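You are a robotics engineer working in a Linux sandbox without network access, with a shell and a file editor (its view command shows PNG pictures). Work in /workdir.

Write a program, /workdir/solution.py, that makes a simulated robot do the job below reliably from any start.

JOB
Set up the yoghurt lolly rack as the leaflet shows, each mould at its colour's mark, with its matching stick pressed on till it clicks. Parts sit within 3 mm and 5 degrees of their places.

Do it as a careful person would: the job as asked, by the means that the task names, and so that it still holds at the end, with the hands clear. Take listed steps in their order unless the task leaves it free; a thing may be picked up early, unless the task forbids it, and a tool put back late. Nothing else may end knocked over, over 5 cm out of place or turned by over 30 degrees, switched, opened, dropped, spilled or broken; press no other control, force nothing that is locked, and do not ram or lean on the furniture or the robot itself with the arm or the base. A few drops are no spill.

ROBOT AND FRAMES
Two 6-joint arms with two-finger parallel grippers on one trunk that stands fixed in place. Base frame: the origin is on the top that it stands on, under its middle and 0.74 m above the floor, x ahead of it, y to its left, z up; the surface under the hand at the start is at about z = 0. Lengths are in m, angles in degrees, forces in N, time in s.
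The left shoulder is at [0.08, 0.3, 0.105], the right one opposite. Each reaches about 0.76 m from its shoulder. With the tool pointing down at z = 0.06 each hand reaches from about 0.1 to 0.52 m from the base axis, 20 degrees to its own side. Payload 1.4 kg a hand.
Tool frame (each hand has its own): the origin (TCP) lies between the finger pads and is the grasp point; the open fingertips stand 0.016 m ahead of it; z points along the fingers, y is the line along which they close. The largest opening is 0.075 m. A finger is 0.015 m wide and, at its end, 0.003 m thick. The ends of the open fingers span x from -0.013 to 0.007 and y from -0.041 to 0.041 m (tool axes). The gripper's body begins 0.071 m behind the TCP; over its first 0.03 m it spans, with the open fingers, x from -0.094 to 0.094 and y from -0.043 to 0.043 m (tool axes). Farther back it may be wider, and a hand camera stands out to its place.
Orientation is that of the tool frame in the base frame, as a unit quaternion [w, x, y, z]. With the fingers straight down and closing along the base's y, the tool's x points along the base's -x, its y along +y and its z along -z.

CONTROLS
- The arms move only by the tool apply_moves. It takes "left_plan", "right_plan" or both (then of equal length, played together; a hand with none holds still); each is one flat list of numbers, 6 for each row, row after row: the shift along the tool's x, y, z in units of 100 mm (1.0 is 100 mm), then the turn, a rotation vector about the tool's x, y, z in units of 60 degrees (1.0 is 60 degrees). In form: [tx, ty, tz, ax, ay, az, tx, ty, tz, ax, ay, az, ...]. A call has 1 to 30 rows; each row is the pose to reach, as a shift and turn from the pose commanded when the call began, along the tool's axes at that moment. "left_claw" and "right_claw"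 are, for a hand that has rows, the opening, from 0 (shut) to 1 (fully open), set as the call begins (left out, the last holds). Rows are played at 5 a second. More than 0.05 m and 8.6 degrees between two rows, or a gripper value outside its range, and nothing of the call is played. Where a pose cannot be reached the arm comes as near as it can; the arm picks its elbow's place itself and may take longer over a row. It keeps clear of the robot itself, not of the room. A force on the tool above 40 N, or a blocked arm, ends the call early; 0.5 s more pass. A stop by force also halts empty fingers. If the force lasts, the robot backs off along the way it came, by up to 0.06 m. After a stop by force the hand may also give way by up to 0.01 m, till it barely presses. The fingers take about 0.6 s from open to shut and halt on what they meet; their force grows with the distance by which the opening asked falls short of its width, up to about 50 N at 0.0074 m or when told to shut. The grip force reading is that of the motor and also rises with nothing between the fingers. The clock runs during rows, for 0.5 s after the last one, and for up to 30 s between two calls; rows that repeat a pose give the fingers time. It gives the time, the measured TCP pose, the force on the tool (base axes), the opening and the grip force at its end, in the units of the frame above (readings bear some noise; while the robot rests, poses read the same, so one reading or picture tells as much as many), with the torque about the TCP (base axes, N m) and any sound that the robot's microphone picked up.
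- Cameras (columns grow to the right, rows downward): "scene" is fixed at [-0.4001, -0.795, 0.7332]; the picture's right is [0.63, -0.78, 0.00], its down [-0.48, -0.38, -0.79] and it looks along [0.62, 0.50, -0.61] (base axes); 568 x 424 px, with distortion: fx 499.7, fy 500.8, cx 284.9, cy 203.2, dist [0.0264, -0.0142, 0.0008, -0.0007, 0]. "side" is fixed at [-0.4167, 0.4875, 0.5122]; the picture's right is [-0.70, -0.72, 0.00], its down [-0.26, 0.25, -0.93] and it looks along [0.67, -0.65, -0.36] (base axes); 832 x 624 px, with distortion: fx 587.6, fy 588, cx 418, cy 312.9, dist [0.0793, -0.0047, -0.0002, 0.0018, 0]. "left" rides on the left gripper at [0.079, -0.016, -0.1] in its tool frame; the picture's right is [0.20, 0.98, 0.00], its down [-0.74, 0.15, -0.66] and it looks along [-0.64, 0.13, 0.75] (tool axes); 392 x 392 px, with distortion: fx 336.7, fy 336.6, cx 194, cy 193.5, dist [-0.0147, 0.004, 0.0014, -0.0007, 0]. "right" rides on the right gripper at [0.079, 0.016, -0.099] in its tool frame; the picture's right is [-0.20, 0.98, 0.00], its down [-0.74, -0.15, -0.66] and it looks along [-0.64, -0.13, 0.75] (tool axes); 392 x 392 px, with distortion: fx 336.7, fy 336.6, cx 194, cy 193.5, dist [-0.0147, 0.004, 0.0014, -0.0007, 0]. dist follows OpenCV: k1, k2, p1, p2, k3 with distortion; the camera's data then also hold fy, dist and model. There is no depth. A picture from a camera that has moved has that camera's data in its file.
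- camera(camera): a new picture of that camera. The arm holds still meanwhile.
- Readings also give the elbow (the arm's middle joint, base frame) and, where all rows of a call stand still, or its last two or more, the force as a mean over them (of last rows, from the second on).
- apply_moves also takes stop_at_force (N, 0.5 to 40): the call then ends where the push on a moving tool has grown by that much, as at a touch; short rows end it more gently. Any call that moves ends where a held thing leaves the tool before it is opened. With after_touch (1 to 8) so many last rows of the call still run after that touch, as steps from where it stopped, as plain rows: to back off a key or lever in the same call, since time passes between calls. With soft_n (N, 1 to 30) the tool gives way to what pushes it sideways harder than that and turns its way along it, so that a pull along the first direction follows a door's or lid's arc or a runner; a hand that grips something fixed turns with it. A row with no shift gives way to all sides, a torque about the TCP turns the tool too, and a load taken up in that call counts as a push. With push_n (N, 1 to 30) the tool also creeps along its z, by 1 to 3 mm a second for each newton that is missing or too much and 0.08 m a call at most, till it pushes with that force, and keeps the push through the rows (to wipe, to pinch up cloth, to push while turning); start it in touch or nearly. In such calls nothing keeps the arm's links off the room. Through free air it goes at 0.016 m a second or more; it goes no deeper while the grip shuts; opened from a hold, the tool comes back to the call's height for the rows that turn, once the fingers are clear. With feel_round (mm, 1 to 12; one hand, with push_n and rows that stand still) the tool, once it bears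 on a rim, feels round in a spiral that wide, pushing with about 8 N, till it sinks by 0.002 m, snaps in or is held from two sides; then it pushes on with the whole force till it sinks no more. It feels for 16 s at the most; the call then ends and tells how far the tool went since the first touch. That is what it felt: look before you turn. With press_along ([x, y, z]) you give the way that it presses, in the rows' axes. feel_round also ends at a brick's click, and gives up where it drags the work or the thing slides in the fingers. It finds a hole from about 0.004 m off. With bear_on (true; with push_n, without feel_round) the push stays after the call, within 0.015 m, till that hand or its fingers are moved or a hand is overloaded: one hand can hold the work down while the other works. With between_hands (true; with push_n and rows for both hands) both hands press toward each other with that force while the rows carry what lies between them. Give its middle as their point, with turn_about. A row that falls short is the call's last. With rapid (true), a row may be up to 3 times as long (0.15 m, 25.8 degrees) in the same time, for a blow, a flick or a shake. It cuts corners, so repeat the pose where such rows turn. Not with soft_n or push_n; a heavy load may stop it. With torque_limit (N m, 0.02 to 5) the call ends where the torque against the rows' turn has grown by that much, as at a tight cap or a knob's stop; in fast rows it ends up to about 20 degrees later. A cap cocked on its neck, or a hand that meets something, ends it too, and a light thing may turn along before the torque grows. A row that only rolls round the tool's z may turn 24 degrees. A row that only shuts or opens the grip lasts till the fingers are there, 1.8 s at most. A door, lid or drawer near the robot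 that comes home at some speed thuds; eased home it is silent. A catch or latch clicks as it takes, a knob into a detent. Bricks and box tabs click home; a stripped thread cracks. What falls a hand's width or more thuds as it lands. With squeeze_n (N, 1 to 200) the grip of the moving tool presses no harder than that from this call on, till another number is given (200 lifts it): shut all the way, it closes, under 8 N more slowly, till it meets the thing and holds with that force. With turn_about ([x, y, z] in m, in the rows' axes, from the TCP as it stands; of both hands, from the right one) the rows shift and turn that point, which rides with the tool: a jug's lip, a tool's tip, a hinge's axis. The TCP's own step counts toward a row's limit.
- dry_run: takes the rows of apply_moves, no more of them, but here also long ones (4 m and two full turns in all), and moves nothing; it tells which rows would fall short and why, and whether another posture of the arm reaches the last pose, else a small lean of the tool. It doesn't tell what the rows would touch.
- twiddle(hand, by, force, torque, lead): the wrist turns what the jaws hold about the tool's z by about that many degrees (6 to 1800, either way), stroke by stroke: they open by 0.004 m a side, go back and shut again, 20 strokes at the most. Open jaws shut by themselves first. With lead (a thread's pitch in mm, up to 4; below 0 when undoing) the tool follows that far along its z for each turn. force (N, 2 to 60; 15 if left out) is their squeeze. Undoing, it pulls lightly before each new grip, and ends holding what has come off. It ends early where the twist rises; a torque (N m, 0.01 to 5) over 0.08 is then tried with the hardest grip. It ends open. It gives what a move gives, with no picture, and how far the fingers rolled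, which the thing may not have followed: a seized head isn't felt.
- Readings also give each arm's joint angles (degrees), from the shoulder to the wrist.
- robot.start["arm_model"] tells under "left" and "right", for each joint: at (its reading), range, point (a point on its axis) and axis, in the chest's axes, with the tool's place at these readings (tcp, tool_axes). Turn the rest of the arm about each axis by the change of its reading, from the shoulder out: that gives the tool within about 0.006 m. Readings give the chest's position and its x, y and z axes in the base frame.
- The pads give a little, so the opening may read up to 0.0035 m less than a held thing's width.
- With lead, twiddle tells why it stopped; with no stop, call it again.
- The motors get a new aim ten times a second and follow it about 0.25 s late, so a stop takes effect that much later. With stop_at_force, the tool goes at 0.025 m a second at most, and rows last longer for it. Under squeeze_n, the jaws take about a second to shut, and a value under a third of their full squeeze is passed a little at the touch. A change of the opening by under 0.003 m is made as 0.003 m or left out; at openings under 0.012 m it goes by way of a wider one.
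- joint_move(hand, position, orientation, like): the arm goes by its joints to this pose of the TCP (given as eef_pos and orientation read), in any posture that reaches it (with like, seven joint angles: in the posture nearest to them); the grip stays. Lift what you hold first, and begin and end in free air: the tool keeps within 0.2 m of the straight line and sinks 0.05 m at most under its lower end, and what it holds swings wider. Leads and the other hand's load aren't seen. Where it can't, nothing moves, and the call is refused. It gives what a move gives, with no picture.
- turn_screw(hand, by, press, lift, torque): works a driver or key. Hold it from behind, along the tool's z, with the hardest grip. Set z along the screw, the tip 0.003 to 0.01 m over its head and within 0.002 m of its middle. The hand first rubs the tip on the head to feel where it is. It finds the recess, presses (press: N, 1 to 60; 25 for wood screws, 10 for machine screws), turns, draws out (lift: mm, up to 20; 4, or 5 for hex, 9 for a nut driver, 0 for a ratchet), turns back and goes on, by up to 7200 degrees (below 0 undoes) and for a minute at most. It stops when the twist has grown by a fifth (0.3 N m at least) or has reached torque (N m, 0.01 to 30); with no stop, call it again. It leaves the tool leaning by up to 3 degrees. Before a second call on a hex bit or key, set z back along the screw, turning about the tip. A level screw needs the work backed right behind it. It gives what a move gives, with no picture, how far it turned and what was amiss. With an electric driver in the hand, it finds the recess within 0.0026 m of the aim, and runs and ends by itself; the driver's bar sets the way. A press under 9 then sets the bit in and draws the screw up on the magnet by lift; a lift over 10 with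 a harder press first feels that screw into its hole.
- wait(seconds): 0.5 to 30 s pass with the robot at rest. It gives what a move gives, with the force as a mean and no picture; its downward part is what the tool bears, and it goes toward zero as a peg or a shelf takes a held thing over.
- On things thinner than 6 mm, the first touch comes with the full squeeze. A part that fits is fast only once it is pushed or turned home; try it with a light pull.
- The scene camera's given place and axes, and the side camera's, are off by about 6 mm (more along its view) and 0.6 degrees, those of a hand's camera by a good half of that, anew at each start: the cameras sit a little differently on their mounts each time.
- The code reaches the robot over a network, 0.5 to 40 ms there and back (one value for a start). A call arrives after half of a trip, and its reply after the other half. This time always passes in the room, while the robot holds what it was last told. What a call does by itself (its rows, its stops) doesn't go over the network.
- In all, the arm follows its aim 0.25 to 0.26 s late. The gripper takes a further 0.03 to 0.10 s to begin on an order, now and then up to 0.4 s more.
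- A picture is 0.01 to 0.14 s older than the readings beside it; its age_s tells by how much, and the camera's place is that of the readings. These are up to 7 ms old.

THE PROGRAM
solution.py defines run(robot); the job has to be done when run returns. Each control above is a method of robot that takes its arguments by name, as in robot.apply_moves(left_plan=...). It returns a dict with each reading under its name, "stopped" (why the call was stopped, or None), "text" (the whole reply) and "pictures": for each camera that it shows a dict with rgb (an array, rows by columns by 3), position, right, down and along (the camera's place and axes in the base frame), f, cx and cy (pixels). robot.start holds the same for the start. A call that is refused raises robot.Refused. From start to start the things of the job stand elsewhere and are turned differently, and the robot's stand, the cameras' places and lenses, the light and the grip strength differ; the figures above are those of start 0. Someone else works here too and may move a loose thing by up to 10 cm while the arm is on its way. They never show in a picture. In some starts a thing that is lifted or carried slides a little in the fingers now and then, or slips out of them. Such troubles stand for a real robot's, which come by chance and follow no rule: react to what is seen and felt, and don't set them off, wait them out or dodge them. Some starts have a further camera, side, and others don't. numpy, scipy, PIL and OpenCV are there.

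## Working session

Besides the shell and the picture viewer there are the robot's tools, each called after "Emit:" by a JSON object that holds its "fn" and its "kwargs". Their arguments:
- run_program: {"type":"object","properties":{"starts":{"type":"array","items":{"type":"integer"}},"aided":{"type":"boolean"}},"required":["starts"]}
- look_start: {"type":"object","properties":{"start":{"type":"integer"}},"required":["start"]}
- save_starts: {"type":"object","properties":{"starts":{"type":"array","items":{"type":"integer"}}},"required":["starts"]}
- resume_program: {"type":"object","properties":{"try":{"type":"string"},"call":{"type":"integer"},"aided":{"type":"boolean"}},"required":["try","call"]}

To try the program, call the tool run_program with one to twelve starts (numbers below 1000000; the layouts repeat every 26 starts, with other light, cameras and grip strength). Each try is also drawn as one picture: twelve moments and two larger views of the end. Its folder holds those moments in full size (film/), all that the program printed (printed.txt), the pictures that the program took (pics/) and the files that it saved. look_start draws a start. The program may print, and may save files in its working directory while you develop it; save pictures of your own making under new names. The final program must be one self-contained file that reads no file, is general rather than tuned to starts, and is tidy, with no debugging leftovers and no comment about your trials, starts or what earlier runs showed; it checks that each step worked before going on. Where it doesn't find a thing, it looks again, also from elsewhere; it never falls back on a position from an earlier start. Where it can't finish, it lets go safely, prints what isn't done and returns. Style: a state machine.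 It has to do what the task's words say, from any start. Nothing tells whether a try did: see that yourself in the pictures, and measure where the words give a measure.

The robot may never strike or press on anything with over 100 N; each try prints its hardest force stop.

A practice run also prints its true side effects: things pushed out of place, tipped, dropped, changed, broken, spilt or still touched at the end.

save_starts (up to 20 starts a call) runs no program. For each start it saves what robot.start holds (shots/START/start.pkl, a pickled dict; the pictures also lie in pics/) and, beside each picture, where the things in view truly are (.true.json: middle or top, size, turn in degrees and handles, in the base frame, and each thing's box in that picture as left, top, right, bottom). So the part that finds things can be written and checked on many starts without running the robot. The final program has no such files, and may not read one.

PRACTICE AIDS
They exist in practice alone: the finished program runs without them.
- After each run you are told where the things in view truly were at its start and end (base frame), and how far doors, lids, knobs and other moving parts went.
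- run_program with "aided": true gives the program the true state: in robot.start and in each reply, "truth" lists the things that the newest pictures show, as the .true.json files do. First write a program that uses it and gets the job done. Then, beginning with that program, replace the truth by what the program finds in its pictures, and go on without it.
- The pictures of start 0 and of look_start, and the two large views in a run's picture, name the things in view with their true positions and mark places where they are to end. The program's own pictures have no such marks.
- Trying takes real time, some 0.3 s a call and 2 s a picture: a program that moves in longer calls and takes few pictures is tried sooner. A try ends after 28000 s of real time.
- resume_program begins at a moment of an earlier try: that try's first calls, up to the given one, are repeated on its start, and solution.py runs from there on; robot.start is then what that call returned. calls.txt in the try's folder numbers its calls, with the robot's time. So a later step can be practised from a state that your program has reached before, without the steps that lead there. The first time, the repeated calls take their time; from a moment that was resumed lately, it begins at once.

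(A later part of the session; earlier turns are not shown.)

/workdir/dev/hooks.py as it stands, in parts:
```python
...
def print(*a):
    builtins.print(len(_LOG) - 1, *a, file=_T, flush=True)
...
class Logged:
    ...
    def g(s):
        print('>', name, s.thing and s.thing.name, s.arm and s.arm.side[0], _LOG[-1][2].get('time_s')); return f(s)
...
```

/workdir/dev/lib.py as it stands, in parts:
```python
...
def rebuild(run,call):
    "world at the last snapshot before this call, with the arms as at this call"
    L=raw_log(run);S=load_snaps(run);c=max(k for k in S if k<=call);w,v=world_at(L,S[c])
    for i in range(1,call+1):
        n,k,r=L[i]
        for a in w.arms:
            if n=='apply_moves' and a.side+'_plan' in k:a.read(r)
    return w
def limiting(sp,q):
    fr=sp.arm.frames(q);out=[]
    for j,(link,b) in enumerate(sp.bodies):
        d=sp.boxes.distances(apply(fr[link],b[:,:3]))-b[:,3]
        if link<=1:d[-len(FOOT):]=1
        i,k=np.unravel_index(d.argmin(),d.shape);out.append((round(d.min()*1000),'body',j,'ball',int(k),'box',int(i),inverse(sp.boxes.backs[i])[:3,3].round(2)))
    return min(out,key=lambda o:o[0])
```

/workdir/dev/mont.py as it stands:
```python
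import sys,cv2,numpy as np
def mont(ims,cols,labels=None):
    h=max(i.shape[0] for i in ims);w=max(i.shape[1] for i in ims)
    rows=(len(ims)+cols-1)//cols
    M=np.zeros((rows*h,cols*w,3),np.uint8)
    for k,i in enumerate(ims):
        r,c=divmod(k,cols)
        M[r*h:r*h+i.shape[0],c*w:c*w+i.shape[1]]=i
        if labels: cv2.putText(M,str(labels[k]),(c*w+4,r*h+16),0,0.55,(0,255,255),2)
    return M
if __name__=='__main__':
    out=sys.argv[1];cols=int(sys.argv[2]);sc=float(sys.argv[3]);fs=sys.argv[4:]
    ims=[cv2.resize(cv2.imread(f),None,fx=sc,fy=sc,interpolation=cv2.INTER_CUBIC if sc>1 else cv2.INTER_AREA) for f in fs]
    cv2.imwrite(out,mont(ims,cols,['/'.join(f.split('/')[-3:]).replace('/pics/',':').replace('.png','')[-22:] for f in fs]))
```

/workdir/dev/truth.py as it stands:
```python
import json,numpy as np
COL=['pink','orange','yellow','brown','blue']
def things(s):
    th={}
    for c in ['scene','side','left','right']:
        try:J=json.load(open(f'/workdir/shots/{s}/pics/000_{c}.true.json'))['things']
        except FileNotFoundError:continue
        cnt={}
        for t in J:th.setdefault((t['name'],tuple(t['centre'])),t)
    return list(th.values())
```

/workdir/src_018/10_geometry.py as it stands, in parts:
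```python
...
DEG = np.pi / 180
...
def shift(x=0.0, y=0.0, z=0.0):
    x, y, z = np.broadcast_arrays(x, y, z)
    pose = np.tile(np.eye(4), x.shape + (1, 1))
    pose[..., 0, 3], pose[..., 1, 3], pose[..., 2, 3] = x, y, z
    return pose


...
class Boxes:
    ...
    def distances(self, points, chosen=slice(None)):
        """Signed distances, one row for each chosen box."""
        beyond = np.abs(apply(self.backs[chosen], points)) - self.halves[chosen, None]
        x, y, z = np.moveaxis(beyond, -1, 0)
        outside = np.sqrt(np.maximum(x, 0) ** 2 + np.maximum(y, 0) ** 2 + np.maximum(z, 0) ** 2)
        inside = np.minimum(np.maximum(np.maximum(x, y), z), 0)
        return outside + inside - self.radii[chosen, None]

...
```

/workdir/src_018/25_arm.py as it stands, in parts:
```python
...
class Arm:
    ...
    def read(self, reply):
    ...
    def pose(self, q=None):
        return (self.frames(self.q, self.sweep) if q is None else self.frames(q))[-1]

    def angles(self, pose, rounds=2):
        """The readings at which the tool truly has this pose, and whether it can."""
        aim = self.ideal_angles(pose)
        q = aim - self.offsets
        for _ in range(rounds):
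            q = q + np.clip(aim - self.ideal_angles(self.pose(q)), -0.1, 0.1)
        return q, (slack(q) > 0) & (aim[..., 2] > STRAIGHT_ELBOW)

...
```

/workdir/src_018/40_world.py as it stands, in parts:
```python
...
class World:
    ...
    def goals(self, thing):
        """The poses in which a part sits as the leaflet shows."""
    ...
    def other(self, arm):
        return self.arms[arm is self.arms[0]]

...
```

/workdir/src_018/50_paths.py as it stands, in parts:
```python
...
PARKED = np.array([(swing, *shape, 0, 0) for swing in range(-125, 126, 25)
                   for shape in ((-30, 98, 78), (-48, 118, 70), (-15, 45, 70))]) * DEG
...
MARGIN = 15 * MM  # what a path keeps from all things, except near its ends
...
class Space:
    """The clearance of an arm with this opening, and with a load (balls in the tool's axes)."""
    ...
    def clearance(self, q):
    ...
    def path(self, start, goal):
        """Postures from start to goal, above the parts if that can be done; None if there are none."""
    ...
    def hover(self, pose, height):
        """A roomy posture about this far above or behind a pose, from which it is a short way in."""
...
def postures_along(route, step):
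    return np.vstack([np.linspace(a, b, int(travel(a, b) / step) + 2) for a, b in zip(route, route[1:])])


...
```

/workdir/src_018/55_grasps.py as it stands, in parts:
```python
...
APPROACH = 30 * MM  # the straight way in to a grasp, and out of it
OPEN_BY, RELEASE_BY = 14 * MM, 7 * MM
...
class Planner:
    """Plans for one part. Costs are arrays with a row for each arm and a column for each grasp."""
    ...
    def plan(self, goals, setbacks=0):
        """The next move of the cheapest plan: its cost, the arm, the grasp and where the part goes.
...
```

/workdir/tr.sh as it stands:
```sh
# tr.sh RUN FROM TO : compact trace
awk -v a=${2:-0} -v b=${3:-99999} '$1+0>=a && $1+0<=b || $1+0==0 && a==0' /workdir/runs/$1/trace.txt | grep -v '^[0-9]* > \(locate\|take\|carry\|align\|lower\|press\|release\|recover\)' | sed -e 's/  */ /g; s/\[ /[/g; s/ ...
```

```bash
cd /workdir && sh tr.sh 018_start25 70 130 | head -22;sh tr.sh 018_start25 228 260 | head -22; cat > dev/p2.py <<'E'
exec(open('/workdir/dev/lib.py').read())
run,call,name=sys.argv[1],int(sys.argv[2]),sys.argv[3]
w=rebuild(run,call);l,r=w.arms;print('L',(l.q/DEG).round(),'R',(r.q/DEG).round(),l.pose()[:3,3],r.pose()[:3,3])
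th=[t for t in w.things if t.name==name][0];cost,a,g,to=Planner(w,th).plan(w.goals(th));print(th.pose[:3,3],cost,a.side,g['pose'][:3,2],g['width'])
a.gap=g['width']+OPEN_BY;al=Space(w,a,a.gap,alone=True);before=th.pose@g['pose']@g['skew']@shift(z=-APPROACH);h=al.hover(before,.07);q=a.angles(before,3)[0]
print('hover',(h/DEG).round(),al.clearance(h[None]),limiting(al,h),'before',(q/DEG).round(),al.clearance(q[None]),limiting(al,q))
route=al.path(a.q,h);print('alone',route and (np.array(route)/DEG).round())
o=w.other(a);sp=Space(w,a,a.gap);print('with other',sp.clearance(h[None]),limiting(sp,h),sp.path(a.q,h) is not None)
if route:
    so=Space(w,o,o.gap);post=np.vstack([o.q,PARKED[so.clearance(PARKED)>MARGIN]]);ap=o.distances(post,a,postures_along(route,.05));print((post[:,0]/DEG).round(),(ap*1000).round())
    for i in np.argsort(-ap)[:4]:print((post[i]/DEG).round(),ap[i],so.path(o.q,post[i]) is not None)
E
python dev/p2.py 018_start25 77 "pink mould"; python dev/p2.py 018_start25 234 "yellow mould"
```

```text
70 plate down [0.4 0.2 0 -0.2 -0.5 0.7]
75 plate rests [0.4 0.1 0.1 -0.3 -0.4 1.] False True False
75 plan 6.2 left [0 8 21.] [0 -0.9 -0.4] 40 skew 0 True
76 > reach yellowM l 132.6
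77 reach: no way for the left arm
77 plan 7.4 left [0 8 21.] [0 -0.9 -0.4] 40 skew 0 True
77 > reach yellowM l 133.7
78 reach: no way for the left arm
78 plan 8.6 left [0 8 21.] [0 -0.9 -0.4] 40 skew 0 True
78 > reach yellowM l 138.6
79 reach: no way for the left arm
79 plan 0.7 right [0 -1 83.] [0 0.2 -1.] 48 skew 0 [0.2 -0.04 0.01]
80 > reach pinkM r 148.1
92 pinkM taken [0.3 0.3 0.2 0 -0.5 2.2] gap 47.4 True
95 first look [0.5 -0.1 0.1 0.8 0.1 0.] (np.int64(154), np.float64(1.0))
95 plan 0.5 right [0 -1 85.] [0 0.2 -1.] 48 skew 0 [0.2 -0.04 0.01]
112 pinkM down [0.1 0 -0.1 0.1 0.7 0.1]
117 pinkM rests [-0.2 0.6 0.5 -0.4 0.9 -0.3] False True False
117 plan 2.2 right [0 4 82.] [0 -0.6 -0.8] 48 skew 0 [0.25 -0.09 0.01]
117 > reach orangeM r
121 reach: no way for the right arm
122 plan 2.7 right [-2 0 72.] [0.6 0 -0.8] 26 skew 0 [0.25 -0.09 0.01]
228 blueM rests [-0.8 -0.3 -0.1 0.8 -0.7 -0.3] False True False
228 plan 8.1 left [0 7 46.] [0 -1 -0.1] 43 skew 0 True
229 > reach yellowM l 338.9
234 reach: no way for the left arm
237 plan 8.7 left [0 8 21.] [0 -0.9 -0.4] 40 skew 0 True
237 > reach yellowM l 352.0
247 take: the hand met something on its way to the yellowM
250 plan 8.2 left [0 7 46.] [0 -1 -0.1] 43 skew 0 True
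250 > reach yellowM l 367.9
253 reach: no way for the left arm
256 plan 9.2 right [0 7 44.] [0 -1 0.2] 43 skew 0 True
258 > reach yellowM r 383.9
L [-124.  -34.  102.   70.   -4. -107.] R [-25. -30.  97.  78.   0.   1.] [-0.113  0.117  0.305] [ 0.223 -0.377  0.255]
[0.076 0.099 0.   ] 0.7311101114164167 right [ 0.     0.208 -0.978] 0.048
hover [ 89.  30.  51.  84.  -1. -11.] [0.03] (51, 'body', 0, 'ball', 0, 'box', 48, array([ 0.  ,  0.  , -0.05])) before [ 89.  25.  74.  65.  -1. -11.] [0.013] (13, 'body', 5, 'ball', 42, 'box', 19, array([0.08, 0.1 , 0.06]))
alone [[-25. -30.  97.  78.   0.   1.]
 [ 89.  30.  51.  84.  -1. -11.]]
with other [0.008] (8, 'body', 2, 'ball', 2, 'box', 72, array([-0.  ,  0.16,  0.36])) True
[-124. -125. -125. -125. -100. -100. -100.  -75.  -75.  -75.  -50.  -50.  -50.  -25.  -25.  -25.    0.    0.    0.   25.   25.   50.   50.   75.   75.   75.  100.  100.
  100.  125.  125.  125.] [  -3.   -3.  -21.   68.  -83.  -71.   14. -114.  -80.  -13.  -62.  -44.    9.    7.    9.   51.   69.   65.   68.   54.   59.   17.   15.  -33.  -60.  -18.  -70. -107.
  -35.  -36.  -57.  -14.]
[  0. -30.  98.  78.   0.   0.] 0.06946997960264346 True
[  0. -15.  45.  70.   0.   0.] 0.0683692222075979 True
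[-125.  -15.   45.   70.    0.    0.] 0.06769940124648538 True
[  0. -48. 118.  70.   0.   0.] 0.06542173344720005 True
L [-92.  40.  52.  82.  -5. -51.] R [  0. -48. 118.  70.  -0.   0.] [ 0.012 -0.14   0.114] [ 0.204 -0.301  0.204]
[ 0.047 -0.162  0.012] 5.141997541406266 left [-0.    -0.927 -0.375] 0.04
hover [-96.  41.  49.  83. -18. -52.] [0.023] (23, 'body', 4, 'ball', 0, 'box', 49, array([-0.18,  0.  ,  0.47])) before [-96.  39.  68.  66. -18. -53.] [0.01] (10, 'body', 5, 'ball', 42, 'box', 22, array([ 0.03, -0.15,  0.01]))
alone [[-92.  40.  52.  82.  -5. -51.]
 [-96.  41.  49.  83. -18. -52.]]
with other [0.023] (23, 'body', 4, 'ball', 0, 'box', 49, array([-0.18,  0.  ,  0.47])) True
[ 0.  0. 25. 25. 50.] [31. 31. 31. 32. 31.]
[ 25. -48. 118.  70.   0.   0.] 0.03213479199847029 True
[  0. -48. 118.  70.  -0.   0.] 0.03100187047371855 True
[ 50. -15.  45.  70.   0.   0.] 0.030784629887776527 True
[  0. -48. 118.  70.   0.   0.] 0.030663189241372846 True
```

```bash
cd /workdir && wc -l src/* && cat src/70_job.py
```

```text
   137 src/10_geometry.py
   103 src/20_parts.py
   197 src/25_arm.py
   336 src/30_vision.py
   325 src/40_world.py
   308 src/45_search.py
   152 src/50_paths.py
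   248 src/55_grasps.py
   170 src/60_motion.py
   448 src/70_job.py
  2424 total


# --------------------------------------------------------------------------
# The job.
# --------------------------------------------------------------------------

SQUEEZE = {"plate": 30, "mould": 20, "stick": 200}  # N
GENTLE_SQUEEZE, TOUCH, HARDEST_PUSH = 10, 10, 30  # N
YIELDING = 0.35 * MM  # by how much a stick is let go sideways at each step, for each newton
MOST_STRAIN = 10 * DEG  # by which a joint is told to press on
EMPTY = 1.5 * MM  # jaws that shut further than this hold nothing
LAST_STRETCH = {"plate": 24 * MM, "mould": 16 * MM, "stick": 30 * MM}  # above the seat
SEATED = 3.5 * MM  # a part that stays higher than this stands on an edge
ON_RIM = 9 * MM  # a stick that is lower than this may touch the rim of its mould
LOOSENING = 5.5 * MM  # so far a stick may be lifted, for its mould then stays in the pocket
CATCHING = 26 * MM  # a stick that is deeper in its mould than this would lift the mould with it
FREE_HEIGHT = {"plate": 0.075, "mould": 0.066, "stick": 0.153}  # above this, a part is out of the rack
LANDMARKS = {"plate": [(-0.17, 0.008), (0, 0.008), (0.17, 0.008)], "mould": [(0, MOULD_HEIGHT)],
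             "base": [(-0.15, 0.014), (0, 0.014), (0.15, 0.014)], "stick": [(0, 0.02)]}  # x, z
# How far a part may seem to be off its place: sideways and upward at its landmarks, and by its turn.
LEEWAY = {"plate": (3.5 * MM, SEATED, 2 * DEG), "mould": (10 * MM, SEATED, 7 * DEG), "stick": (12 * MM, 7 * MM, 8 * DEG)}
TRIES_IN_A_ROW, MOST_TRIES, MOST_SETBACKS, MOST_TROUBLES = 3, 12, 6, 50

# Where to feel for a seat, in turn. A mould is tilted about the slot that it has passed.
SLOT = shift(z=40 * MM)
AROUND = [(0, 0), (0, 1), (0, -1), (1, 0), (-1, 0)]
NUDGES = {
    "plate": [shift(2 * MM * x) @ turn(Z, 0.6 * DEG * y) for x, y in AROUND],
    "mould": [SLOT @ turn(X, 2.2 * DEG * y) @ turn(Y, 3 * DEG * x) @ inverse(SLOT) for x, y in AROUND],
    "stick": [shift(1.5 * MM * x, 1.5 * MM * y) for x, y in AROUND],
}


class Job:
    """A state machine: each state does one step, checks it, and returns the next state."""

    def __init__(self, robot):
        self.robot, self.world = robot, World(robot.start)
        self.driver = Driver(robot, self.world)
        self.steps = ([self.world.plate], self.world.moulds, self.world.sticks)  # the leaflet's order
        self.parts = [thing for step in self.steps for thing in step]
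        self.tries = dict.fromkeys(self.parts, 0)
        self.failures = {thing: [] for thing in self.parts}  # the arms and grasps that did not do
        self.thing = self.arm = self.grasp = None  # the part in work, and how it is taken
        self.origin = None  # where it was taken from
        self.support = self.seat = None  # on what it goes next (None: the room), and where on that
        self.nudges, self.setbacks = [], 0

    def run(self):
        state, troubles = self.survey, 0
        while state:
            try:
                state = state()
            except (Trouble, self.robot.Refused) as trouble:
                print(f"{state.__name__}: {trouble}")
                troubles += 1
                if troubles > MOST_TROUBLES:
                    self.tries, self.setbacks = dict.fromkeys(self.parts, MOST_TRIES), MOST_SETBACKS
                state = self.recover if troubles < MOST_TROUBLES + 6 else self.report

    # Where the parts are.

    def in_place(self, thing):
        if thing.missing:
            return False
        goal, marks = self.world.nearest_goal(thing), [(x, 0, z) for x, z in LANDMARKS[thing.kind]]
        offsets = apply(thing.pose, marks) - apply(goal, marks)
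        off = np.hypot(*offsets.T[:2]).max(), np.abs(offsets[:, Z]).max(), difference(goal, thing.pose)[1]
        return np.all(np.less(off, LEEWAY[thing.kind]))

    def caught(self):
        """Whether the part in work is a stick that stands deep in its mould."""
        thing, mould = self.thing, self.world.support_of(self.thing)
        if thing.kind != "stick" or not mould.fitted:
            return False
        offset = to_twist(inverse(self.world.nearest_goal(thing)) @ thing.pose)
        return thing.clicked or np.all(np.abs(offset) < spread(18, (12, 12, CATCHING / MM)))

    def urgency(self, thing):
        """The part in work goes on for a while; then lying parts, which need more room in the rack."""
        return self.tries[thing] // TRIES_IN_A_ROW, thing is not self.thing, thing.missing or thing.pose[Z, Z] > 0.9

    def plan(self):
        thing = self.thing
        planner = Planner(self.world, thing, self.failures[thing])
        if thing.kind == "stick" and not self.world.support_of(thing).fitted:
            cost, *move = planner.plan_stopover()
        elif thing.kind == "plate" and self.setbacks > 2:
            cost, *move = planner.plan([self.origin])
        else:
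            cost, *move = planner.plan(self.world.goals(thing), self.setbacks)
        print("plan", round(cost, 1), move[0].side, (move[1]["pose"][:3, 3] / MM).round(), move[1]["pose"][:3, 2].round(1), round(move[1]["width"] / MM), "skew", round(difference(shift(), move[1]["skew"])[1] / DEG), move[2] is None or move[2][:3, 3].round(2))  # DEV
        if not np.isfinite(cost):
            self.tries[thing] += TRIES_IN_A_ROW - 1
            raise Trouble(f"no way to move the {thing.name}")
        return move

    def aim_at(self, target):
        final = any(difference(goal, target)[0] < 3 * MM for goal in self.world.goals(self.thing))
        self.support = self.world.support_of(self.thing) if final else None
        self.seat = inverse(self.support.pose) @ target if final else target
        self.nudges = list(NUDGES[self.thing.kind])

    def target(self, view):
        """Where the part goes next, as this view shows it."""
        return self.support.seen_in(view) @ self.seat if self.support else self.seat

    def tool_for(self, pose, above=0.0):
        return shift(z=above) @ pose @ inverse(self.thing.grip)

    # Looking.

    def look(self):
        """Takes a picture with the working hand, and follows up whatever has moved."""
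        thing, arm = self.thing, self.arm
        if arm.held and arm.gap < EMPTY:
            raise Trouble(f"the {thing.name} has slipped out of the hand")
        view = self.driver.look(arm)
        finder = Finder(self.world, [view])
        if arm.held and thing.colour and (thing.lost or not thing.fit):
            finder.in_hand(thing)
            print("in hand search", thing.name, thing.shown_in(view))  # DEV
        if arm.held and thing.lost:
            raise Trouble(f"the {thing.name} does not show in the hand")
        for colour in () if self.world.other(arm).offering else COLOURS:
            finder.small(colour)
        return view

    def height(self):
        """Takes a picture, and tells how far the held part's higher end is above its seat."""
        offset = inverse(self.target(self.look())) @ self.thing.pose
        print(self.thing.name, "down", (to_twist(offset) / spread(1, 1)).round(1))  # DEV
        return max(apply(offset, (x, 0, 0))[Z] for x, _ in LANDMARKS[self.thing.kind])

    def examine(self, things, arms, most=1):
        """Looks at these things till all of them have been in view; returns the views."""
        points = np.array([apply(thing.pose, (x, 0, z)) for thing in things for x, z in LANDMARKS[thing.kind]])
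        needs, views = np.ones(len(points)), []
        while len(views) < most and needs.max() > 0.5:
            view, shown = self.driver.look_at(arms, points, needs, but=things)
            needs *= 1 - shown
            views.append(view)
        return views

    def search(self, things, least, most):
        """Looks round until all these things are found: first where they were, or where their colour shows."""
        world, views = self.world, []
        spots = grid(shift(), (-0.15, 0.85), (-0.95, 0.95), 0.05)
        points = np.c_[spots, np.full(len(spots), 0.03)][world.within_reach(spots, 0.75)]
        needs, hints, used = np.ones(len(points)), [thing.pose[:3, 3] for thing in things if thing.place], []
        for count in range(most):
            for hint in hints:
                if all(np.linalg.norm(hint - other) > 0.06 for other in used):
                    needs += 100 * np.exp(-np.sum((points - hint)[:, :2] ** 2, 1) / 0.07 ** 2)
                    used.append(hint)
            arms = [world.arms[count % 2]] if count < least else [arm for arm in world.arms if not arm.held]
            view, shown = self.driver.look_at(arms, points, needs * world.promise(points))
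            needs *= 1 - 0.85 * shown
            views.append(view)
            if count >= max(least / 2 - 1, 1):
                finder = Finder(world, views)
                finder.everything(thorough=len(things) == 1 or count > 2 * least)
                hints = [patch.view.on_level(patch.centre, 0.03) for thing in things
                         if thing.missing and thing.colour and world.leaflet.place
                         for patch in finder.patches(thing.colour)[:2]]
            if count + 1 >= least and not any(thing.missing for thing in things):
                return True
        return False

    def find(self, thing):
        if thing.missing and not self.search([thing], 0, 14):
            self.tries[self.thing] += TRIES_IN_A_ROW - 1
            raise Trouble(f"the {thing.name} is not to be found")

    def check_base(self):
        base = self.world.base
        self.find(base)
        views = self.examine([base], [arm for arm in self.world.arms if not arm.held] + [self.arm] * bool(self.arm), 3)
        Finder(self.world, views).recount()
        if not any(map(base.shown_in, views)):
            base.misses = SURELY_GONE
            self.find(base)

    # States.

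    def survey(self):
        world = self.world
        for arm in world.arms:
            self.driver.look(arm)
        for arm in world.arms:
            self.driver.follow(arm, [arm.q, HOME])
        self.search(world.things, 10, 30)
        return self.choose

    def choose(self):
        """Picks the next part."""
        world = self.world
        if not all(thing.place for thing in (world.plate, world.base, world.leaflet)):
            return self.finish
        for step in self.steps:
            waiting = [thing for thing in step if not thing.fitted and self.tries[thing] < MOST_TRIES
                       and (thing is world.plate or world.support_of(thing).fitted)]
            if waiting:
                self.thing, self.setbacks = min(waiting, key=self.urgency), 0
                self.tries[self.thing] += 1
                return self.locate
        return self.inspect

    def locate(self):
        """Makes sure that the part's place is known, and picks an arm and a grasp."""
        thing = self.thing
        if thing is self.world.plate:
            self.check_base()
        self.find(thing)
        if (thing.kind != "stick" or thing.clicked) and self.in_place(thing):
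            thing.fitted = True
            return self.choose
        arm, grasp, _ = self.plan()
        if self.arm not in (None, arm):
            self.driver.park(self.arm)
        self.arm, self.grasp = arm, grasp
        return self.reach

    def reach(self):
        """Brings the open hand before the part, and makes sure that the part is still there."""
        thing, arm, driver = self.thing, self.arm, self.driver
        pose, before = thing.pose, self.grasp["pose"] @ self.grasp["skew"] @ shift(z=-APPROACH)

        def check():
            self.look()
            if thing.lost or np.any(np.greater(difference(pose, thing.pose), (15 * MM, 12 * DEG))):
                raise Trouble(f"the {thing.name} is not where it was")

        driver.grip(arm, self.grasp["width"] + OPEN_BY)
        driver.go(arm, driver.space(arm, alone=True).hover(pose @ before, 0.07))
        check()
        driver.go(arm, arm.angles(thing.pose @ before, 3)[0])
        check()
        return self.take

    def take(self):
        """Grips the part, and lifts it or has the other hand let go of it."""
        thing, arm, driver, grasp = self.thing, self.arm, self.driver, self.grasp
        giver, askew = self.world.other(arm), difference(grasp["skew"], shift())[1] > 5 * DEG
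        pose = thing.seen_in(driver.latest[arm])
        if giver.offering and not thing.shown_in(driver.latest[arm]):
            raise Trouble(f"the {thing.name} does not show in the other hand")
        tool = pose @ grasp["pose"] @ grasp["skew"]
        driver.settle(arm, tool @ shift(z=-APPROACH / 2), 1.2 * MM)
        driver.slide(arm, tool, stop_at_force=TOUCH)
        if difference(arm.pose(), tool)[0] > 6 * MM:
            raise Trouble(f"the hand met something on its way to the {thing.name}")
        driver.grip(arm, 0, GENTLE_SQUEEZE if askew else SQUEEZE[thing.kind])
        print(thing.name, "taken", (to_twist(inverse(arm.pose()) @ tool) / spread(1, 1)).round(1), "gap", round(arm.gap / MM, 1), thing.shown_in(driver.latest[arm]))  # DEV
        if not max(grasp["width"] - 5 * MM, EMPTY) < arm.gap < grasp["width"] + (12 if askew else 4) * MM:
            thing.misses = SURELY_GONE
            raise Trouble(f"the jaws missed the {thing.name}")
        caught, driver.clicked = self.caught(), False
        miss = to_twist(inverse(arm.pose()) @ pose @ grasp["pose"]) * [0, 1, 0, 1, 0, 1]
        self.world.take(thing, arm, grasp, from_twist(miss) @ inverse(grasp["pose"]))
        if giver.offering:
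            giver.offering = None
            driver.withdraw(giver, giver.gap + OPEN_BY)
            driver.park(giver)
            return self.carry
        self.origin = pose
        if caught:
            return self.loosen
        if driver.slide(arm, shift(z=lift_of(thing, pose)) @ arm.pose())["stopped"]:
            raise Trouble(f"the {thing.name} did not come up")
        if askew:
            driver.grip(arm, 0, SQUEEZE[thing.kind])
        driver.rise(arm)
        return self.carry

    def carry(self):
        """Brings the part over the place where it is to go next, or holds it out for the other hand."""
        thing, arm, driver, world = self.thing, self.arm, self.driver, self.world
        grip = thing.grip  # DEV
        view = self.look()
        print("first look", (to_twist(thing.grip @ inverse(grip)) / spread(1, 1)).round(1), thing.fit and (thing.fit.count, round(thing.fit.share, 2)))  # DEV
        self.find(world.support_of(thing))
        taker, grasp, target = self.plan()
        if taker is not arm:
            driver.go(arm, arm.angles(self.tool_for(target), 3)[0])
            world.hold_out(thing, self.look())
            self.arm, self.grasp = taker, grasp
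            return self.reach
        self.aim_at(target)
        lift = lift_of(thing, target)
        if self.support is world.base:  # the plate hides the base from straight above
            driver.go(arm, driver.space(arm, alone=True).aside(self.tool_for(target, lift + 0.03)))
            if not world.base.shown_in(self.look()) or self.setbacks:
                self.check_base()
        driver.go(arm, driver.space(arm, alone=True).hover(self.tool_for(self.target(view), lift), 0.05))
        driver.go(arm, arm.angles(self.tool_for(self.target(self.look()), lift), 3)[0])
        return self.align

    def align(self):
        """Lines the part up, and lowers it to just above its seat."""
        thing, support = self.thing, self.support
        target = self.target(self.look())
        if support and support is not self.world.base and support.misses >= 2:
            support.misses = SURELY_GONE
            raise Trouble(f"the {support.name} is not at its place")
        if support and support.kind == "mould" and not self.in_place(support):
            support.fitted = False
            raise Trouble(f"the {support.name} does not sit right")
        lift, last = lift_of(thing, target), LAST_STRETCH[thing.kind]
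        self.driver.settle(self.arm, self.tool_for(target, lift))
        if lift > last:
            self.driver.slide(self.arm, self.tool_for(target, last), stop_at_force=TOUCH)
            if (thing.pose - target)[Z, 3] > last + 15 * MM:
                raise Trouble(f"the {thing.name} did not go in")
        return self.lower

    def lower(self):
        """Sets the part down; if it stands on an edge, tries a little to the side."""
        thing, arm, driver = self.thing, self.arm, self.driver
        target = self.target(self.look()) @ self.nudges.pop(0)
        above = min(LAST_STRETCH[thing.kind], lift_of(thing, target))
        driver.settle(arm, self.tool_for(target, above), 0.5 * MM)
        if self.support and thing.kind == "stick":
            return self.press
        # Each of these short steps makes up for the joints' friction in the one before.
        for height in (0.85 * above, 0.7 * above, 0.55 * above, -1 * MM)[0 if self.support else -1:]:
            if driver.slide(arm, self.tool_for(target, height), 4 * MM, stop_at_force=TOUCH)["stopped"]:
                break
        return self.ease if self.support and self.height() > SEATED else self.release

    def ease(self):
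        """Lifts a part off the edge that it stands on, for another try."""
        if not self.nudges and self.thing.kind == "plate":
            raise Trouble("the plate does not go onto its posts")
        if not self.nudges:
            return self.release
        self.driver.slide(self.arm, shift(z=7 * MM) @ self.arm.pose())
        return self.lower

    def loosen(self):
        """Raises and straightens a stick that stands in its mould, a little elsewhere at each try."""
        thing, arm = self.thing, self.arm
        self.aim_at(self.world.nearest_goal(thing))
        target = self.target(self.look()) @ self.nudges[(self.tries[thing] - 1) // 2 % len(self.nudges)]
        above = (thing.pose - target)[Z, 3]
        self.driver.slide(arm, shift(z=np.clip(ON_RIM - above, 0, LOOSENING)) @ arm.pose())
        self.driver.settle(arm, self.tool_for(target, (thing.pose - target)[Z, 3]), 0.5 * MM)
        self.seat = self.seat @ inverse(self.target(self.driver.latest[arm])) @ target
        return self.press

    def press(self):
        """Pushes the stick down step by step till it clicks, and lets the mould guide it."""
        thing, arm, driver = self.thing, self.arm, self.driver
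        tool, arm.strain = self.tool_for(self.target(driver.latest[arm])), np.zeros(6)
        hardest, aside = TOUCH if thing.clicked else HARDEST_PUSH, np.zeros(2)
        for _ in range(30):
            above = (arm.pose() - tool)[Z, 3]
            print("press", (to_twist(inverse(tool) @ arm.pose()) / spread(1, 1)).round(1), "above", round(above / MM, 1), arm.force, (arm.strain / DEG).round(1), (aside / MM).round(1), driver.clicked)  # DEV
            if driver.clicked or arm.force[Z] > hardest or np.abs(arm.strain).max() > MOST_STRAIN or above < -6 * MM:
                break
            if above < ON_RIM and arm.force[Z] > 3:
                aside = np.clip(aside + YIELDING * arm.force[:2], -3.5 * MM, 3.5 * MM)
            reply = driver.slide(arm, shift(*aside, above - np.clip(above / 3, 2.5 * MM, 8 * MM)) @ tool)
            if reply["stopped"]:
                arm.strain = np.zeros(6)
            if reply["stopped"] or "out of reach" in reply["text"]:
                break
        driver.relax(arm)
        self.seat = self.seat @ shift(z=0 if driver.clicked else max(above, 0))
        return self.release

    def release(self):
        """Lets go, draws back, and looks where the part has come to rest."""
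        thing, arm, driver = self.thing, self.arm, self.driver
        pose = self.support.pose @ self.seat if self.support else self.seat
        pressed = thing.kind == "stick" and self.support
        driver.grip(arm, arm.gap + RELEASE_BY)
        thing.clicked |= bool(pressed and driver.clicked)
        self.world.let_go(thing, pose, PUSHED if pressed and not thing.clicked else JUST_PUT)
        thing.fitted = thing.clicked
        driver.slide(arm, arm.pose() @ shift(z=-APPROACH))
        self.look()
        driver.rise(arm)
        self.look()
        if not thing.fit and not thing.shown_in(self.examine([thing], [arm])[0]) and not thing.fitted:
            thing.misses = SURELY_GONE
        thing.clicked |= bool(pressed and driver.clicked)
        thing.fitted = (thing.kind != "stick" or thing.clicked) and self.in_place(thing)
        if self.support and not thing.fitted:
            self.failures[thing].append((arm, self.grasp["pose"]))
        print(thing.name, "rests", (to_twist(inverse(pose) @ thing.pose) / spread(1, 1)).round(1), thing.clicked, thing.fitted, thing.lost)  # DEV
        return self.choose

    def recover(self):
        """Gets the hand clear. A part that is still held is carried anew or, at last, set down."""
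        thing, arm, driver, world = self.thing, self.arm, self.driver, self.world
        if not arm:
            return self.choose
        self.setbacks += 1
        self.failures[thing].append((arm, self.grasp["pose"]))
        giver = world.other(arm)
        if giver.offering:
            world.take(thing, giver, *giver.offering)
            self.arm, self.grasp = giver, thing.grasp
            driver.withdraw(arm, arm.gap + OPEN_BY)
            driver.park(arm)
            arm = giver
        if arm.held:
            driver.grip(arm, 0, SQUEEZE[thing.kind])
            if arm.gap > EMPTY and self.setbacks < MOST_SETBACKS:
                if self.caught():
                    return self.loosen
                driver.slide(arm, shift(z=np.clip(FREE_HEIGHT[thing.kind] - thing.pose[Z, 3], 0, 0.07)) @ arm.pose())
                driver.rise(arm)
                return self.carry
            if arm.gap > EMPTY:
                driver.slide(arm, shift(z=-thing.pose[Z, 3]) @ arm.pose(), stop_at_force=TOUCH)
            world.let_go(thing, thing.pose)
            thing.misses = SURELY_GONE
        if driver.space(arm).lowest(arm.q[None])[0] < TALLEST_PART + 0.03:
            driver.withdraw(arm, max(arm.gap, self.grasp["width"] + OPEN_BY))
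        driver.rise(arm)
        return self.choose

    def inspect(self):
        """Looks the rack over; what is not as it should be is done again."""
        world = self.world
        outer = [thing for thing in world.moulds + world.sticks if thing.fitted and not world.buried(thing)]
        if outer:
            self.examine(outer, world.arms, 3)
        wrong = [thing for thing in outer if not self.in_place(thing)]
        print("inspect", [t.name for t in wrong], [(round(difference(world.nearest_goal(t), t.pose)[0] / MM, 1), t.misses) for t in outer])  # DEV
        for thing in wrong:
            thing.fitted = False
        return self.choose if wrong else self.finish

    def finish(self):
        for arm in self.world.arms:
            self.driver.park(arm)
        return self.report

    def report(self):
        undone = [thing.name for thing in self.parts if not thing.fitted]
        print("Not done: " + ", ".join(undone) if undone else "The rack is set up.")


def run(robot):
    Job(robot).run()
```

```bash
cd /workdir && cat src/50_paths.py src/60_motion.py
```

```text
# --------------------------------------------------------------------------
# Room to move in, paths through it, and postures to look from.
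# --------------------------------------------------------------------------

HOME = np.array([0, -30, 98, 78, 0, 0]) * DEG  # drawn in, high up
PARKED = np.array([(swing, *shape, 0, 0) for swing in range(-125, 126, 25)
                   for shape in ((-30, 98, 78), (-48, 118, 70), (-15, 45, 70))]) * DEG
JOINT_REACH = np.array([0.4, 0.5, 0.4, 0.25, 0.18, 0.1])  # how far each joint swings the hand
TABLE = box((6000, 6000, 100), (0, 0, -50))
ROOMY = 30 * MM  # clearances are not measured beyond this
MARGIN = 15 * MM  # what a path keeps from all things, except near its ends
WRIST_AHEAD = 30 * MM  # of the first axis, on which the arm cannot be steered
UPPER_ARM_RADIUS = 40 * MM
TALLEST_PART = 0.105  # what stands on the table stays below this
FENCE = 0.245  # an arm stays this near to its foot until the leaflet and the wall are known


class Space:
    """The clearance of an arm with this opening, and with a load (balls in the tool's axes)."""

    def __init__(self, world, arm, gap, load=None, but=(), more=(), alone=False):
        self.arm, self.fenced, other = arm, world.leaflet.place is None, world.other(arm)
        shunned = STAND[1:] + ([] if self.fenced else world.leaflet.boxes()[2:])
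        boxes = world.boxes(but, arm) + [TABLE, *more]
        if other.offering:
            boxes += other.boxes()
        elif not alone:
            shunned += other.boxes() + (other.held.boxes() if other.held else [])
        boxes += [(pose, half, radius + 0.015) for pose, half, radius in shunned]
        self.boxes = Boxes(boxes + [(arm.foot @ pose, half, radius) for pose, half, radius in FOOT])
        self.bodies = arm.bodies(gap) + ([] if load is None else [(6, load)])
        self.floor = -1.0

    def clearance(self, q):
        frames = self.arm.frames(q)
        room = np.minimum(ROOMY, (inverse(frames[0]) @ frames[4])[:, X, 3] - WRIST_AHEAD)
        for link, balls in self.bodies:
            middle = balls[:, :3].mean(0)
            extent = (np.linalg.norm(balls[:, :3] - middle, axis=1) + balls[:, 3]).max()
            points, radii = apply(frames[link], balls[:, :3]), balls[:, 3]
            near = self.boxes.distances(points.mean(1)) < extent + ROOMY
            near[-len(FOOT):] &= link > 1
            chosen, postures = np.nonzero(near)
            np.minimum.at(room, postures, (self.boxes.distances(points[postures], chosen) - radii).min(1))
            if link == 6:
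                room = np.minimum(room, beside_upper_arm(frames, balls) - UPPER_ARM_RADIUS)
                room = np.minimum(room, (points[..., 2] - radii).min(1) - self.floor)
            if self.fenced:
                out = np.linalg.norm(points[..., :2] - self.arm.foot[:2, 3], axis=-1) + radii
                room = np.minimum(room, FENCE + 0.015 - out.max(1))
        return room

    def lowest(self, q):
        """The height of the lowest point of the hand and its load."""
        pose = self.arm.pose(q)
        return np.min([(apply(pose, balls[:, :3])[..., 2] - balls[:, 3]).min(-1)
                       for link, balls in self.bodies if link == 6], 0)

    def free(self, a, b, margin):
        """Whether the straight way between two postures keeps a margin, which is a function of them."""
        line = postures_along([a, b], 0.012)
        return all((self.clearance(part) > margin(part)).all() for part in (line[2::5], line) if len(part))

    def routes(self, start, goal):
        """Likely ways from start to goal, the shortest first."""
        ups = [[end + share * np.r_[0, HOME[1:4] - end[1:4], 0, 0] for share in (0.15, 0.4, 1)]
               + [np.r_[end[0], HOME[1:]]] for end in (start, goal)]
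        middle = (start + goal + np.r_[start[0] + goal[0], 2 * HOME[1:]]) / 4
        detours = np.clip(np.random.default_rng(0).normal(middle, 0.45, (80, 6)), LOWER_LIMITS, UPPER_LIMITS)
        detours = detours[self.clearance(detours) > MARGIN][:20]
        vias = [[]] + [[via] for via in [*ups[0], *ups[1], *detours]] + [[a, b] for a in ups[0] for b in ups[1]]
        vias += [[a, via, b] for a in ups[0][:2] for via in detours for b in ups[1][:2]]
        return sorted(([start, *via, goal] for via in vias), key=lambda route: sum(map(travel, route, route[1:])))

    def path(self, start, goal):
        """Postures from start to goal, above the parts if that can be done; None if there are none."""
        ends = np.array([start, goal])
        room, routes = self.clearance(ends) - 1.5 * MM, self.routes(start, goal)
        floor = min(TALLEST_PART, self.lowest(ends).min() - MARGIN - 3 * MM)
        found = None
        for self.floor, widening in ((floor, 0.15), (-1.0, 0.15), (-1.0, 0.02)):
            known = {}

            def margin(q):
                return np.minimum(MARGIN, (room + widening * travel(q[:, None], ends)).min(1))

            def passable(a, b):
                key = a.tobytes() + b.tobytes()
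                if key not in known:
                    known[key] = self.free(a, b, margin)
                return known[key]

            found = found or next((route for route in routes if all(map(passable, route, route[1:]))), None)
        return found

    def hover(self, pose, height):
        """A roomy posture about this far above or behind a pose, from which it is a short way in."""
        outward = np.arctan2(*(pose[:2, 3] - self.arm.foot[:2, 3])[::-1])
        at = flat(*pose[:2, 3], outward, pose[2, 3])
        poses = np.array([shift(z=height * share * up) @ at @ turn(Y, -lean * DEG) @ inverse(at)
                          @ pose @ shift(z=-height * share * (1 - up))
                          for share in (1, 0.6, 0.3) for lean in (0, 8, 18) for up in (1, 0.5, 0)])
        goal, _ = self.arm.angles(pose)
        q, possible = self.arm.angles(poses)
        room = np.where(possible, self.clearance(q), -1)
        margin = min(self.clearance(goal[None])[0] - 1.5 * MM, 5 * MM)
        for index in np.argsort(-np.minimum(room, 18 * MM) + np.arange(len(q)) * 1e-4):
            if room[index] > margin and self.free(q[index], goal, lambda _: margin):
                return q[index]
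        return goal

    def aside(self, pose):
        """The roomiest posture a hand's width to the side of a pose."""
        poses = np.array([shift(z=up) @ pose @ shift(y=side) for up in (0, 0.04) for side in (0.08, -0.08)] + [pose])
        q, possible = self.arm.angles(poses)
        return q[np.where(possible, np.minimum(self.clearance(q), MARGIN), -1).argmax()]


def travel(a, b):
    """About how far the hand goes between two postures."""
    return np.linalg.norm((a - b) * JOINT_REACH, axis=-1)


def postures_along(route, step):
    return np.vstack([np.linspace(a, b, int(travel(a, b) / step) + 2) for a, b in zip(route, route[1:])])


class Outlooks:
    """Many postures of an arm from which its camera looks at the table."""

    def __init__(self, world, arm):
        random = np.random.default_rng(1)
        q = random.uniform(LOWER_LIMITS, UPPER_LIMITS, (150000, 6))
        q[:, 1] = random.uniform(-55, 55, len(q)) * DEG
        q[:, 3] = random.uniform(115, 200, len(q)) * DEG - q[:, 1] - q[:, 2]
        q = q[np.abs(q[:, 3]) < UPPER_LIMITS[3]]
        cameras = arm.ideal_pose(q) @ arm.given_mount
        q = q[(cameras[:, 2, 2] < -0.5) & (cameras[:, 2, 3] > 0.17)]
        self.fenced = q[Space(world, arm, OPEN, alone=True).clearance(q) > 15 * MM]
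        self.free = np.vstack([self.fenced[:1000], q[:5000]])

    @staticmethod
    def quality(view, cameras, points):
        """How well each camera pose would show each point, from 0 to 1, if nothing is in between."""
        seen = apply(inverse(cameras), points)
        pixels, distance = view.project(seen), np.linalg.norm(seen, axis=-1)
        clear = cv2.distanceTransform(np.pad(~view.covered, 1).astype(np.uint8), cv2.DIST_L2, 3)[1:-1, 1:-1]
        around = clear[view.index(pixels)] * distance / view.focal[0] * (seen[..., 2] > 0.08)
        steep = (cameras[:, None, 2, 3] - points[:, 2]) / distance
        return ramp(around, 0.015, 0.05) * ramp(distance, 1.0, 0.25) * ramp(steep, 0.25, 0.75)


# --------------------------------------------------------------------------
# Moving the arms and taking pictures.
# --------------------------------------------------------------------------

ROW_SHIFT, ROW_TURN, MOST_ROWS = 0.04, 7 * DEG, 30
ARMS_APART = 0.08


class Trouble(Exception):
    """A step did not go as planned."""


class NoWay(Trouble):
    """There is no clear path to a posture."""


class Driver:
    def __init__(self, robot, world):
        self.robot, self.world = robot, world
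        self.outlooks = {arm: Outlooks(world, arm) for arm in world.arms}
        self.latest = {}  # each arm's newest view
        self.clicked = False  # a push fit has been heard to snap

    def play(self, arm, poses, **options):
        """Plays rows that lead through these poses, given as the motors would read them."""
        rows = [to_twist(inverse(arm.reading) @ pose) for pose in poses]
        plan = [float(number) for row in rows for number in np.r_[row[3:] * 10, row[:3] / (60 * DEG)]]
        reply = self.robot.apply_moves(**{arm.side + "_plan": plan}, **options)
        arm.read(reply)
        return self.listen(reply)

    def listen(self, reply):
        self.clicked |= any(sound in str(reply.get("heard")) for sound in ("snap", "click"))
        return reply

    def grip(self, arm, gap, squeeze=200):
        return self.play(arm, [arm.reading] * 2, squeeze_n=squeeze,
                         **{arm.side + "_claw": float(min(gap / OPEN, 1))})

    def follow(self, arm, route, pace=1.0):
        """Moves through these postures, easing in and out of each."""
        poses = []
        for a, b in zip(route, route[1:]):
            fine = arm.ideal_pose(np.linspace(a, b, 25))
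            lengths = np.r_[0, np.cumsum([max(np.divide(difference(*pair), (ROW_SHIFT, ROW_TURN))) + 1e-9
                                          for pair in zip(fine, fine[1:])])]
            steps = np.r_[0.5, np.ones(int(lengths[-1] / pace)), 0.5]
            shares = np.interp(np.cumsum(steps) / steps.sum(), lengths / lengths[-1], np.linspace(0, 1, 25))
            poses += list(arm.ideal_pose(a + shares[:, None] * (b - a)))
        poses.append(poses[-1])
        for first in range(0, len(poses), MOST_ROWS):
            if first:
                arm.reading = poses[first - 1]
            reply = self.play(arm, poses[first:first + MOST_ROWS])
            if reply["stopped"] or "leant on" in reply["text"]:
                raise Trouble(f"the {arm.side} arm was stopped: {reply['stopped'] or 'it met something'}")

    def space(self, arm, **options):
        load = load_of(arm.held, arm.held.grip) if arm.held else None
        return Space(self.world, arm, arm.gap, load, **options)

    def go(self, arm, q):
        """Goes to a posture by a clear path, for which the other arm may have to make way."""
        other = self.world.other(arm)
        if travel(arm.q, q) < 2 * MM:
            return
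        route = self.space(arm, alone=True).path(arm.q, q)
        if route and not other.offering and not self.make_way(other, postures_along(route, 0.05)):
            space = self.space(arm)
            route = space.path(arm.q, q) if space.clearance(q[None])[0] > 0 else None
        if not route:
            raise NoWay(f"no way for the {arm.side} arm")
        self.follow(arm, route, 0.7 if arm.held else 1.0)
        if np.any(np.greater(difference(arm.pose(), arm.pose(q)), (0.05, 20 * DEG))):
            raise Trouble(f"the {arm.side} arm fell short")

    def make_way(self, arm, route):
        """Takes an arm out of the other's route; returns whether it is then well clear."""
        other, space = self.world.other(arm), self.space(arm)
        postures = np.vstack([arm.q, PARKED[space.clearance(PARKED) > MARGIN]])
        apart = arm.distances(postures, other, route)
        for index in np.argsort(0.02 * travel(postures, arm.q) - np.minimum(apart, ARMS_APART))[:5]:
            if index == 0:
                break
            way = space.path(arm.q, postures[index])
            if way:
                self.follow(arm, way)
                return apart[index] > ARMS_APART / 2
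        return apart[0] > ARMS_APART / 2

    def park(self, arm):
        """Draws an arm in and turns it a little away from the other."""
        postures = PARKED[self.space(arm).clearance(PARKED) > MARGIN]
        aim = np.r_[np.sign(arm.foot[1, 3]) * 25 * DEG, HOME[1:]]
        self.go(arm, postures[travel(postures, aim).argmin()] if len(postures) else HOME)

    def rise(self, arm):
        """Gains some room above the parts."""
        space = self.space(arm)
        lacking = TALLEST_PART + 0.09 - space.lowest(arm.q[None])[0]
        if lacking > 0.02:
            self.follow(arm, [arm.q, space.hover(arm.pose(), min(lacking, 0.09))], 0.7)

    def withdraw(self, arm, gap):
        """Opens the hand, and draws it back from what was between the fingers."""
        self.grip(arm, gap)
        self.slide(arm, arm.pose() @ shift(z=-APPROACH))

    def slide(self, arm, pose, step=8 * MM, **options):
        """Moves the tool straight to a pose near by."""
        here = arm.pose()
        distance, angle = difference(here, pose)
        count = min(int(max(distance / step, angle / (3 * DEG))) + 1, MOST_ROWS - 1)
        q, _ = arm.angles(np.array([between(here, pose, share) for share in np.arange(count + 1) / count]), 3)
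        q = np.vstack([q[1:], q[-1]]) + arm.q - q[0]
        reply = self.play(arm, arm.ideal_pose(q), **options)
        arm.strain = arm.strain + q[-1] - arm.q
        return reply

    def relax(self, arm):
        """Takes back the strain, so that the hand rests on what it has pressed."""
        self.play(arm, arm.ideal_pose(arm.q - np.outer([0.25, 0.5, 0.75, 1, 1], arm.strain)))

    def settle(self, arm, pose, tolerance=0.7 * MM):
        """Slides to a pose in free air, and corrects for the joints' friction."""
        for _ in range(4):
            distance, angle = difference(arm.pose(), pose)
            if distance < tolerance and angle < tolerance / 0.12:
                break
            if self.slide(arm, pose)["stopped"]:
                raise Trouble(f"the {arm.side} hand met something")

    def look(self, arm):
        """Takes a picture, and fits all known things that it should show."""
        world = self.world
        view = world.add_view(self.listen(self.robot.camera(camera=arm.side))["pictures"][arm.side], arm)
        arm.q, arm.reading = view.q, arm.ideal_pose(view.q)
        self.latest[arm] = view
        world.update(view)
        return view

    def shown(self, view, camera, points, blockers):
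        """How well a camera in this pose shows each of the points; a hidden one counts for little."""
        quality = Outlooks.quality(view, camera[None], points)[0]
        return quality * np.where(Boxes(blockers).hide(camera[:3, 3], points), 0.2, 1)

    def look_at(self, arms, points, needs, but=()):
        """Takes the picture that shows the needed points best; returns it and how well it does."""
        room, options = self.world.boxes(but), []
        wanted = np.argsort(-needs * (1 + np.random.default_rng(0).random(len(needs))))[:160]
        for arm in arms:
            q = self.outlooks[arm].free if self.world.leaflet.place else self.outlooks[arm].fenced
            cameras = arm.pose(q) @ arm.mount
            effort = 1 + 0.7 * travel(q, arm.q)
            gains = Outlooks.quality(self.latest[arm], cameras, points[wanted]) @ needs[wanted] / effort
            order, space = np.argsort(-gains)[:1500], self.space(arm, alone=True)
            order = order[(space.clearance(q[order]) > 15 * MM) & (space.lowest(q[order]) > TALLEST_PART + 0.02)]
            blockers = room + self.world.other(arm).boxes()
            options += [(self.shown(self.latest[arm], cameras[index], points, blockers) @ needs / effort[index],
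                         arm, q[index]) for index in order[:30]]
        for _, arm, q in best_of(options, 8):
            try:
                self.go(arm, q)
            except NoWay:
                continue
            view = self.look(arm)
            return view, self.shown(view, view.pose, points, room + view.arm_boxes)
        raise Trouble("no posture to look from")
```

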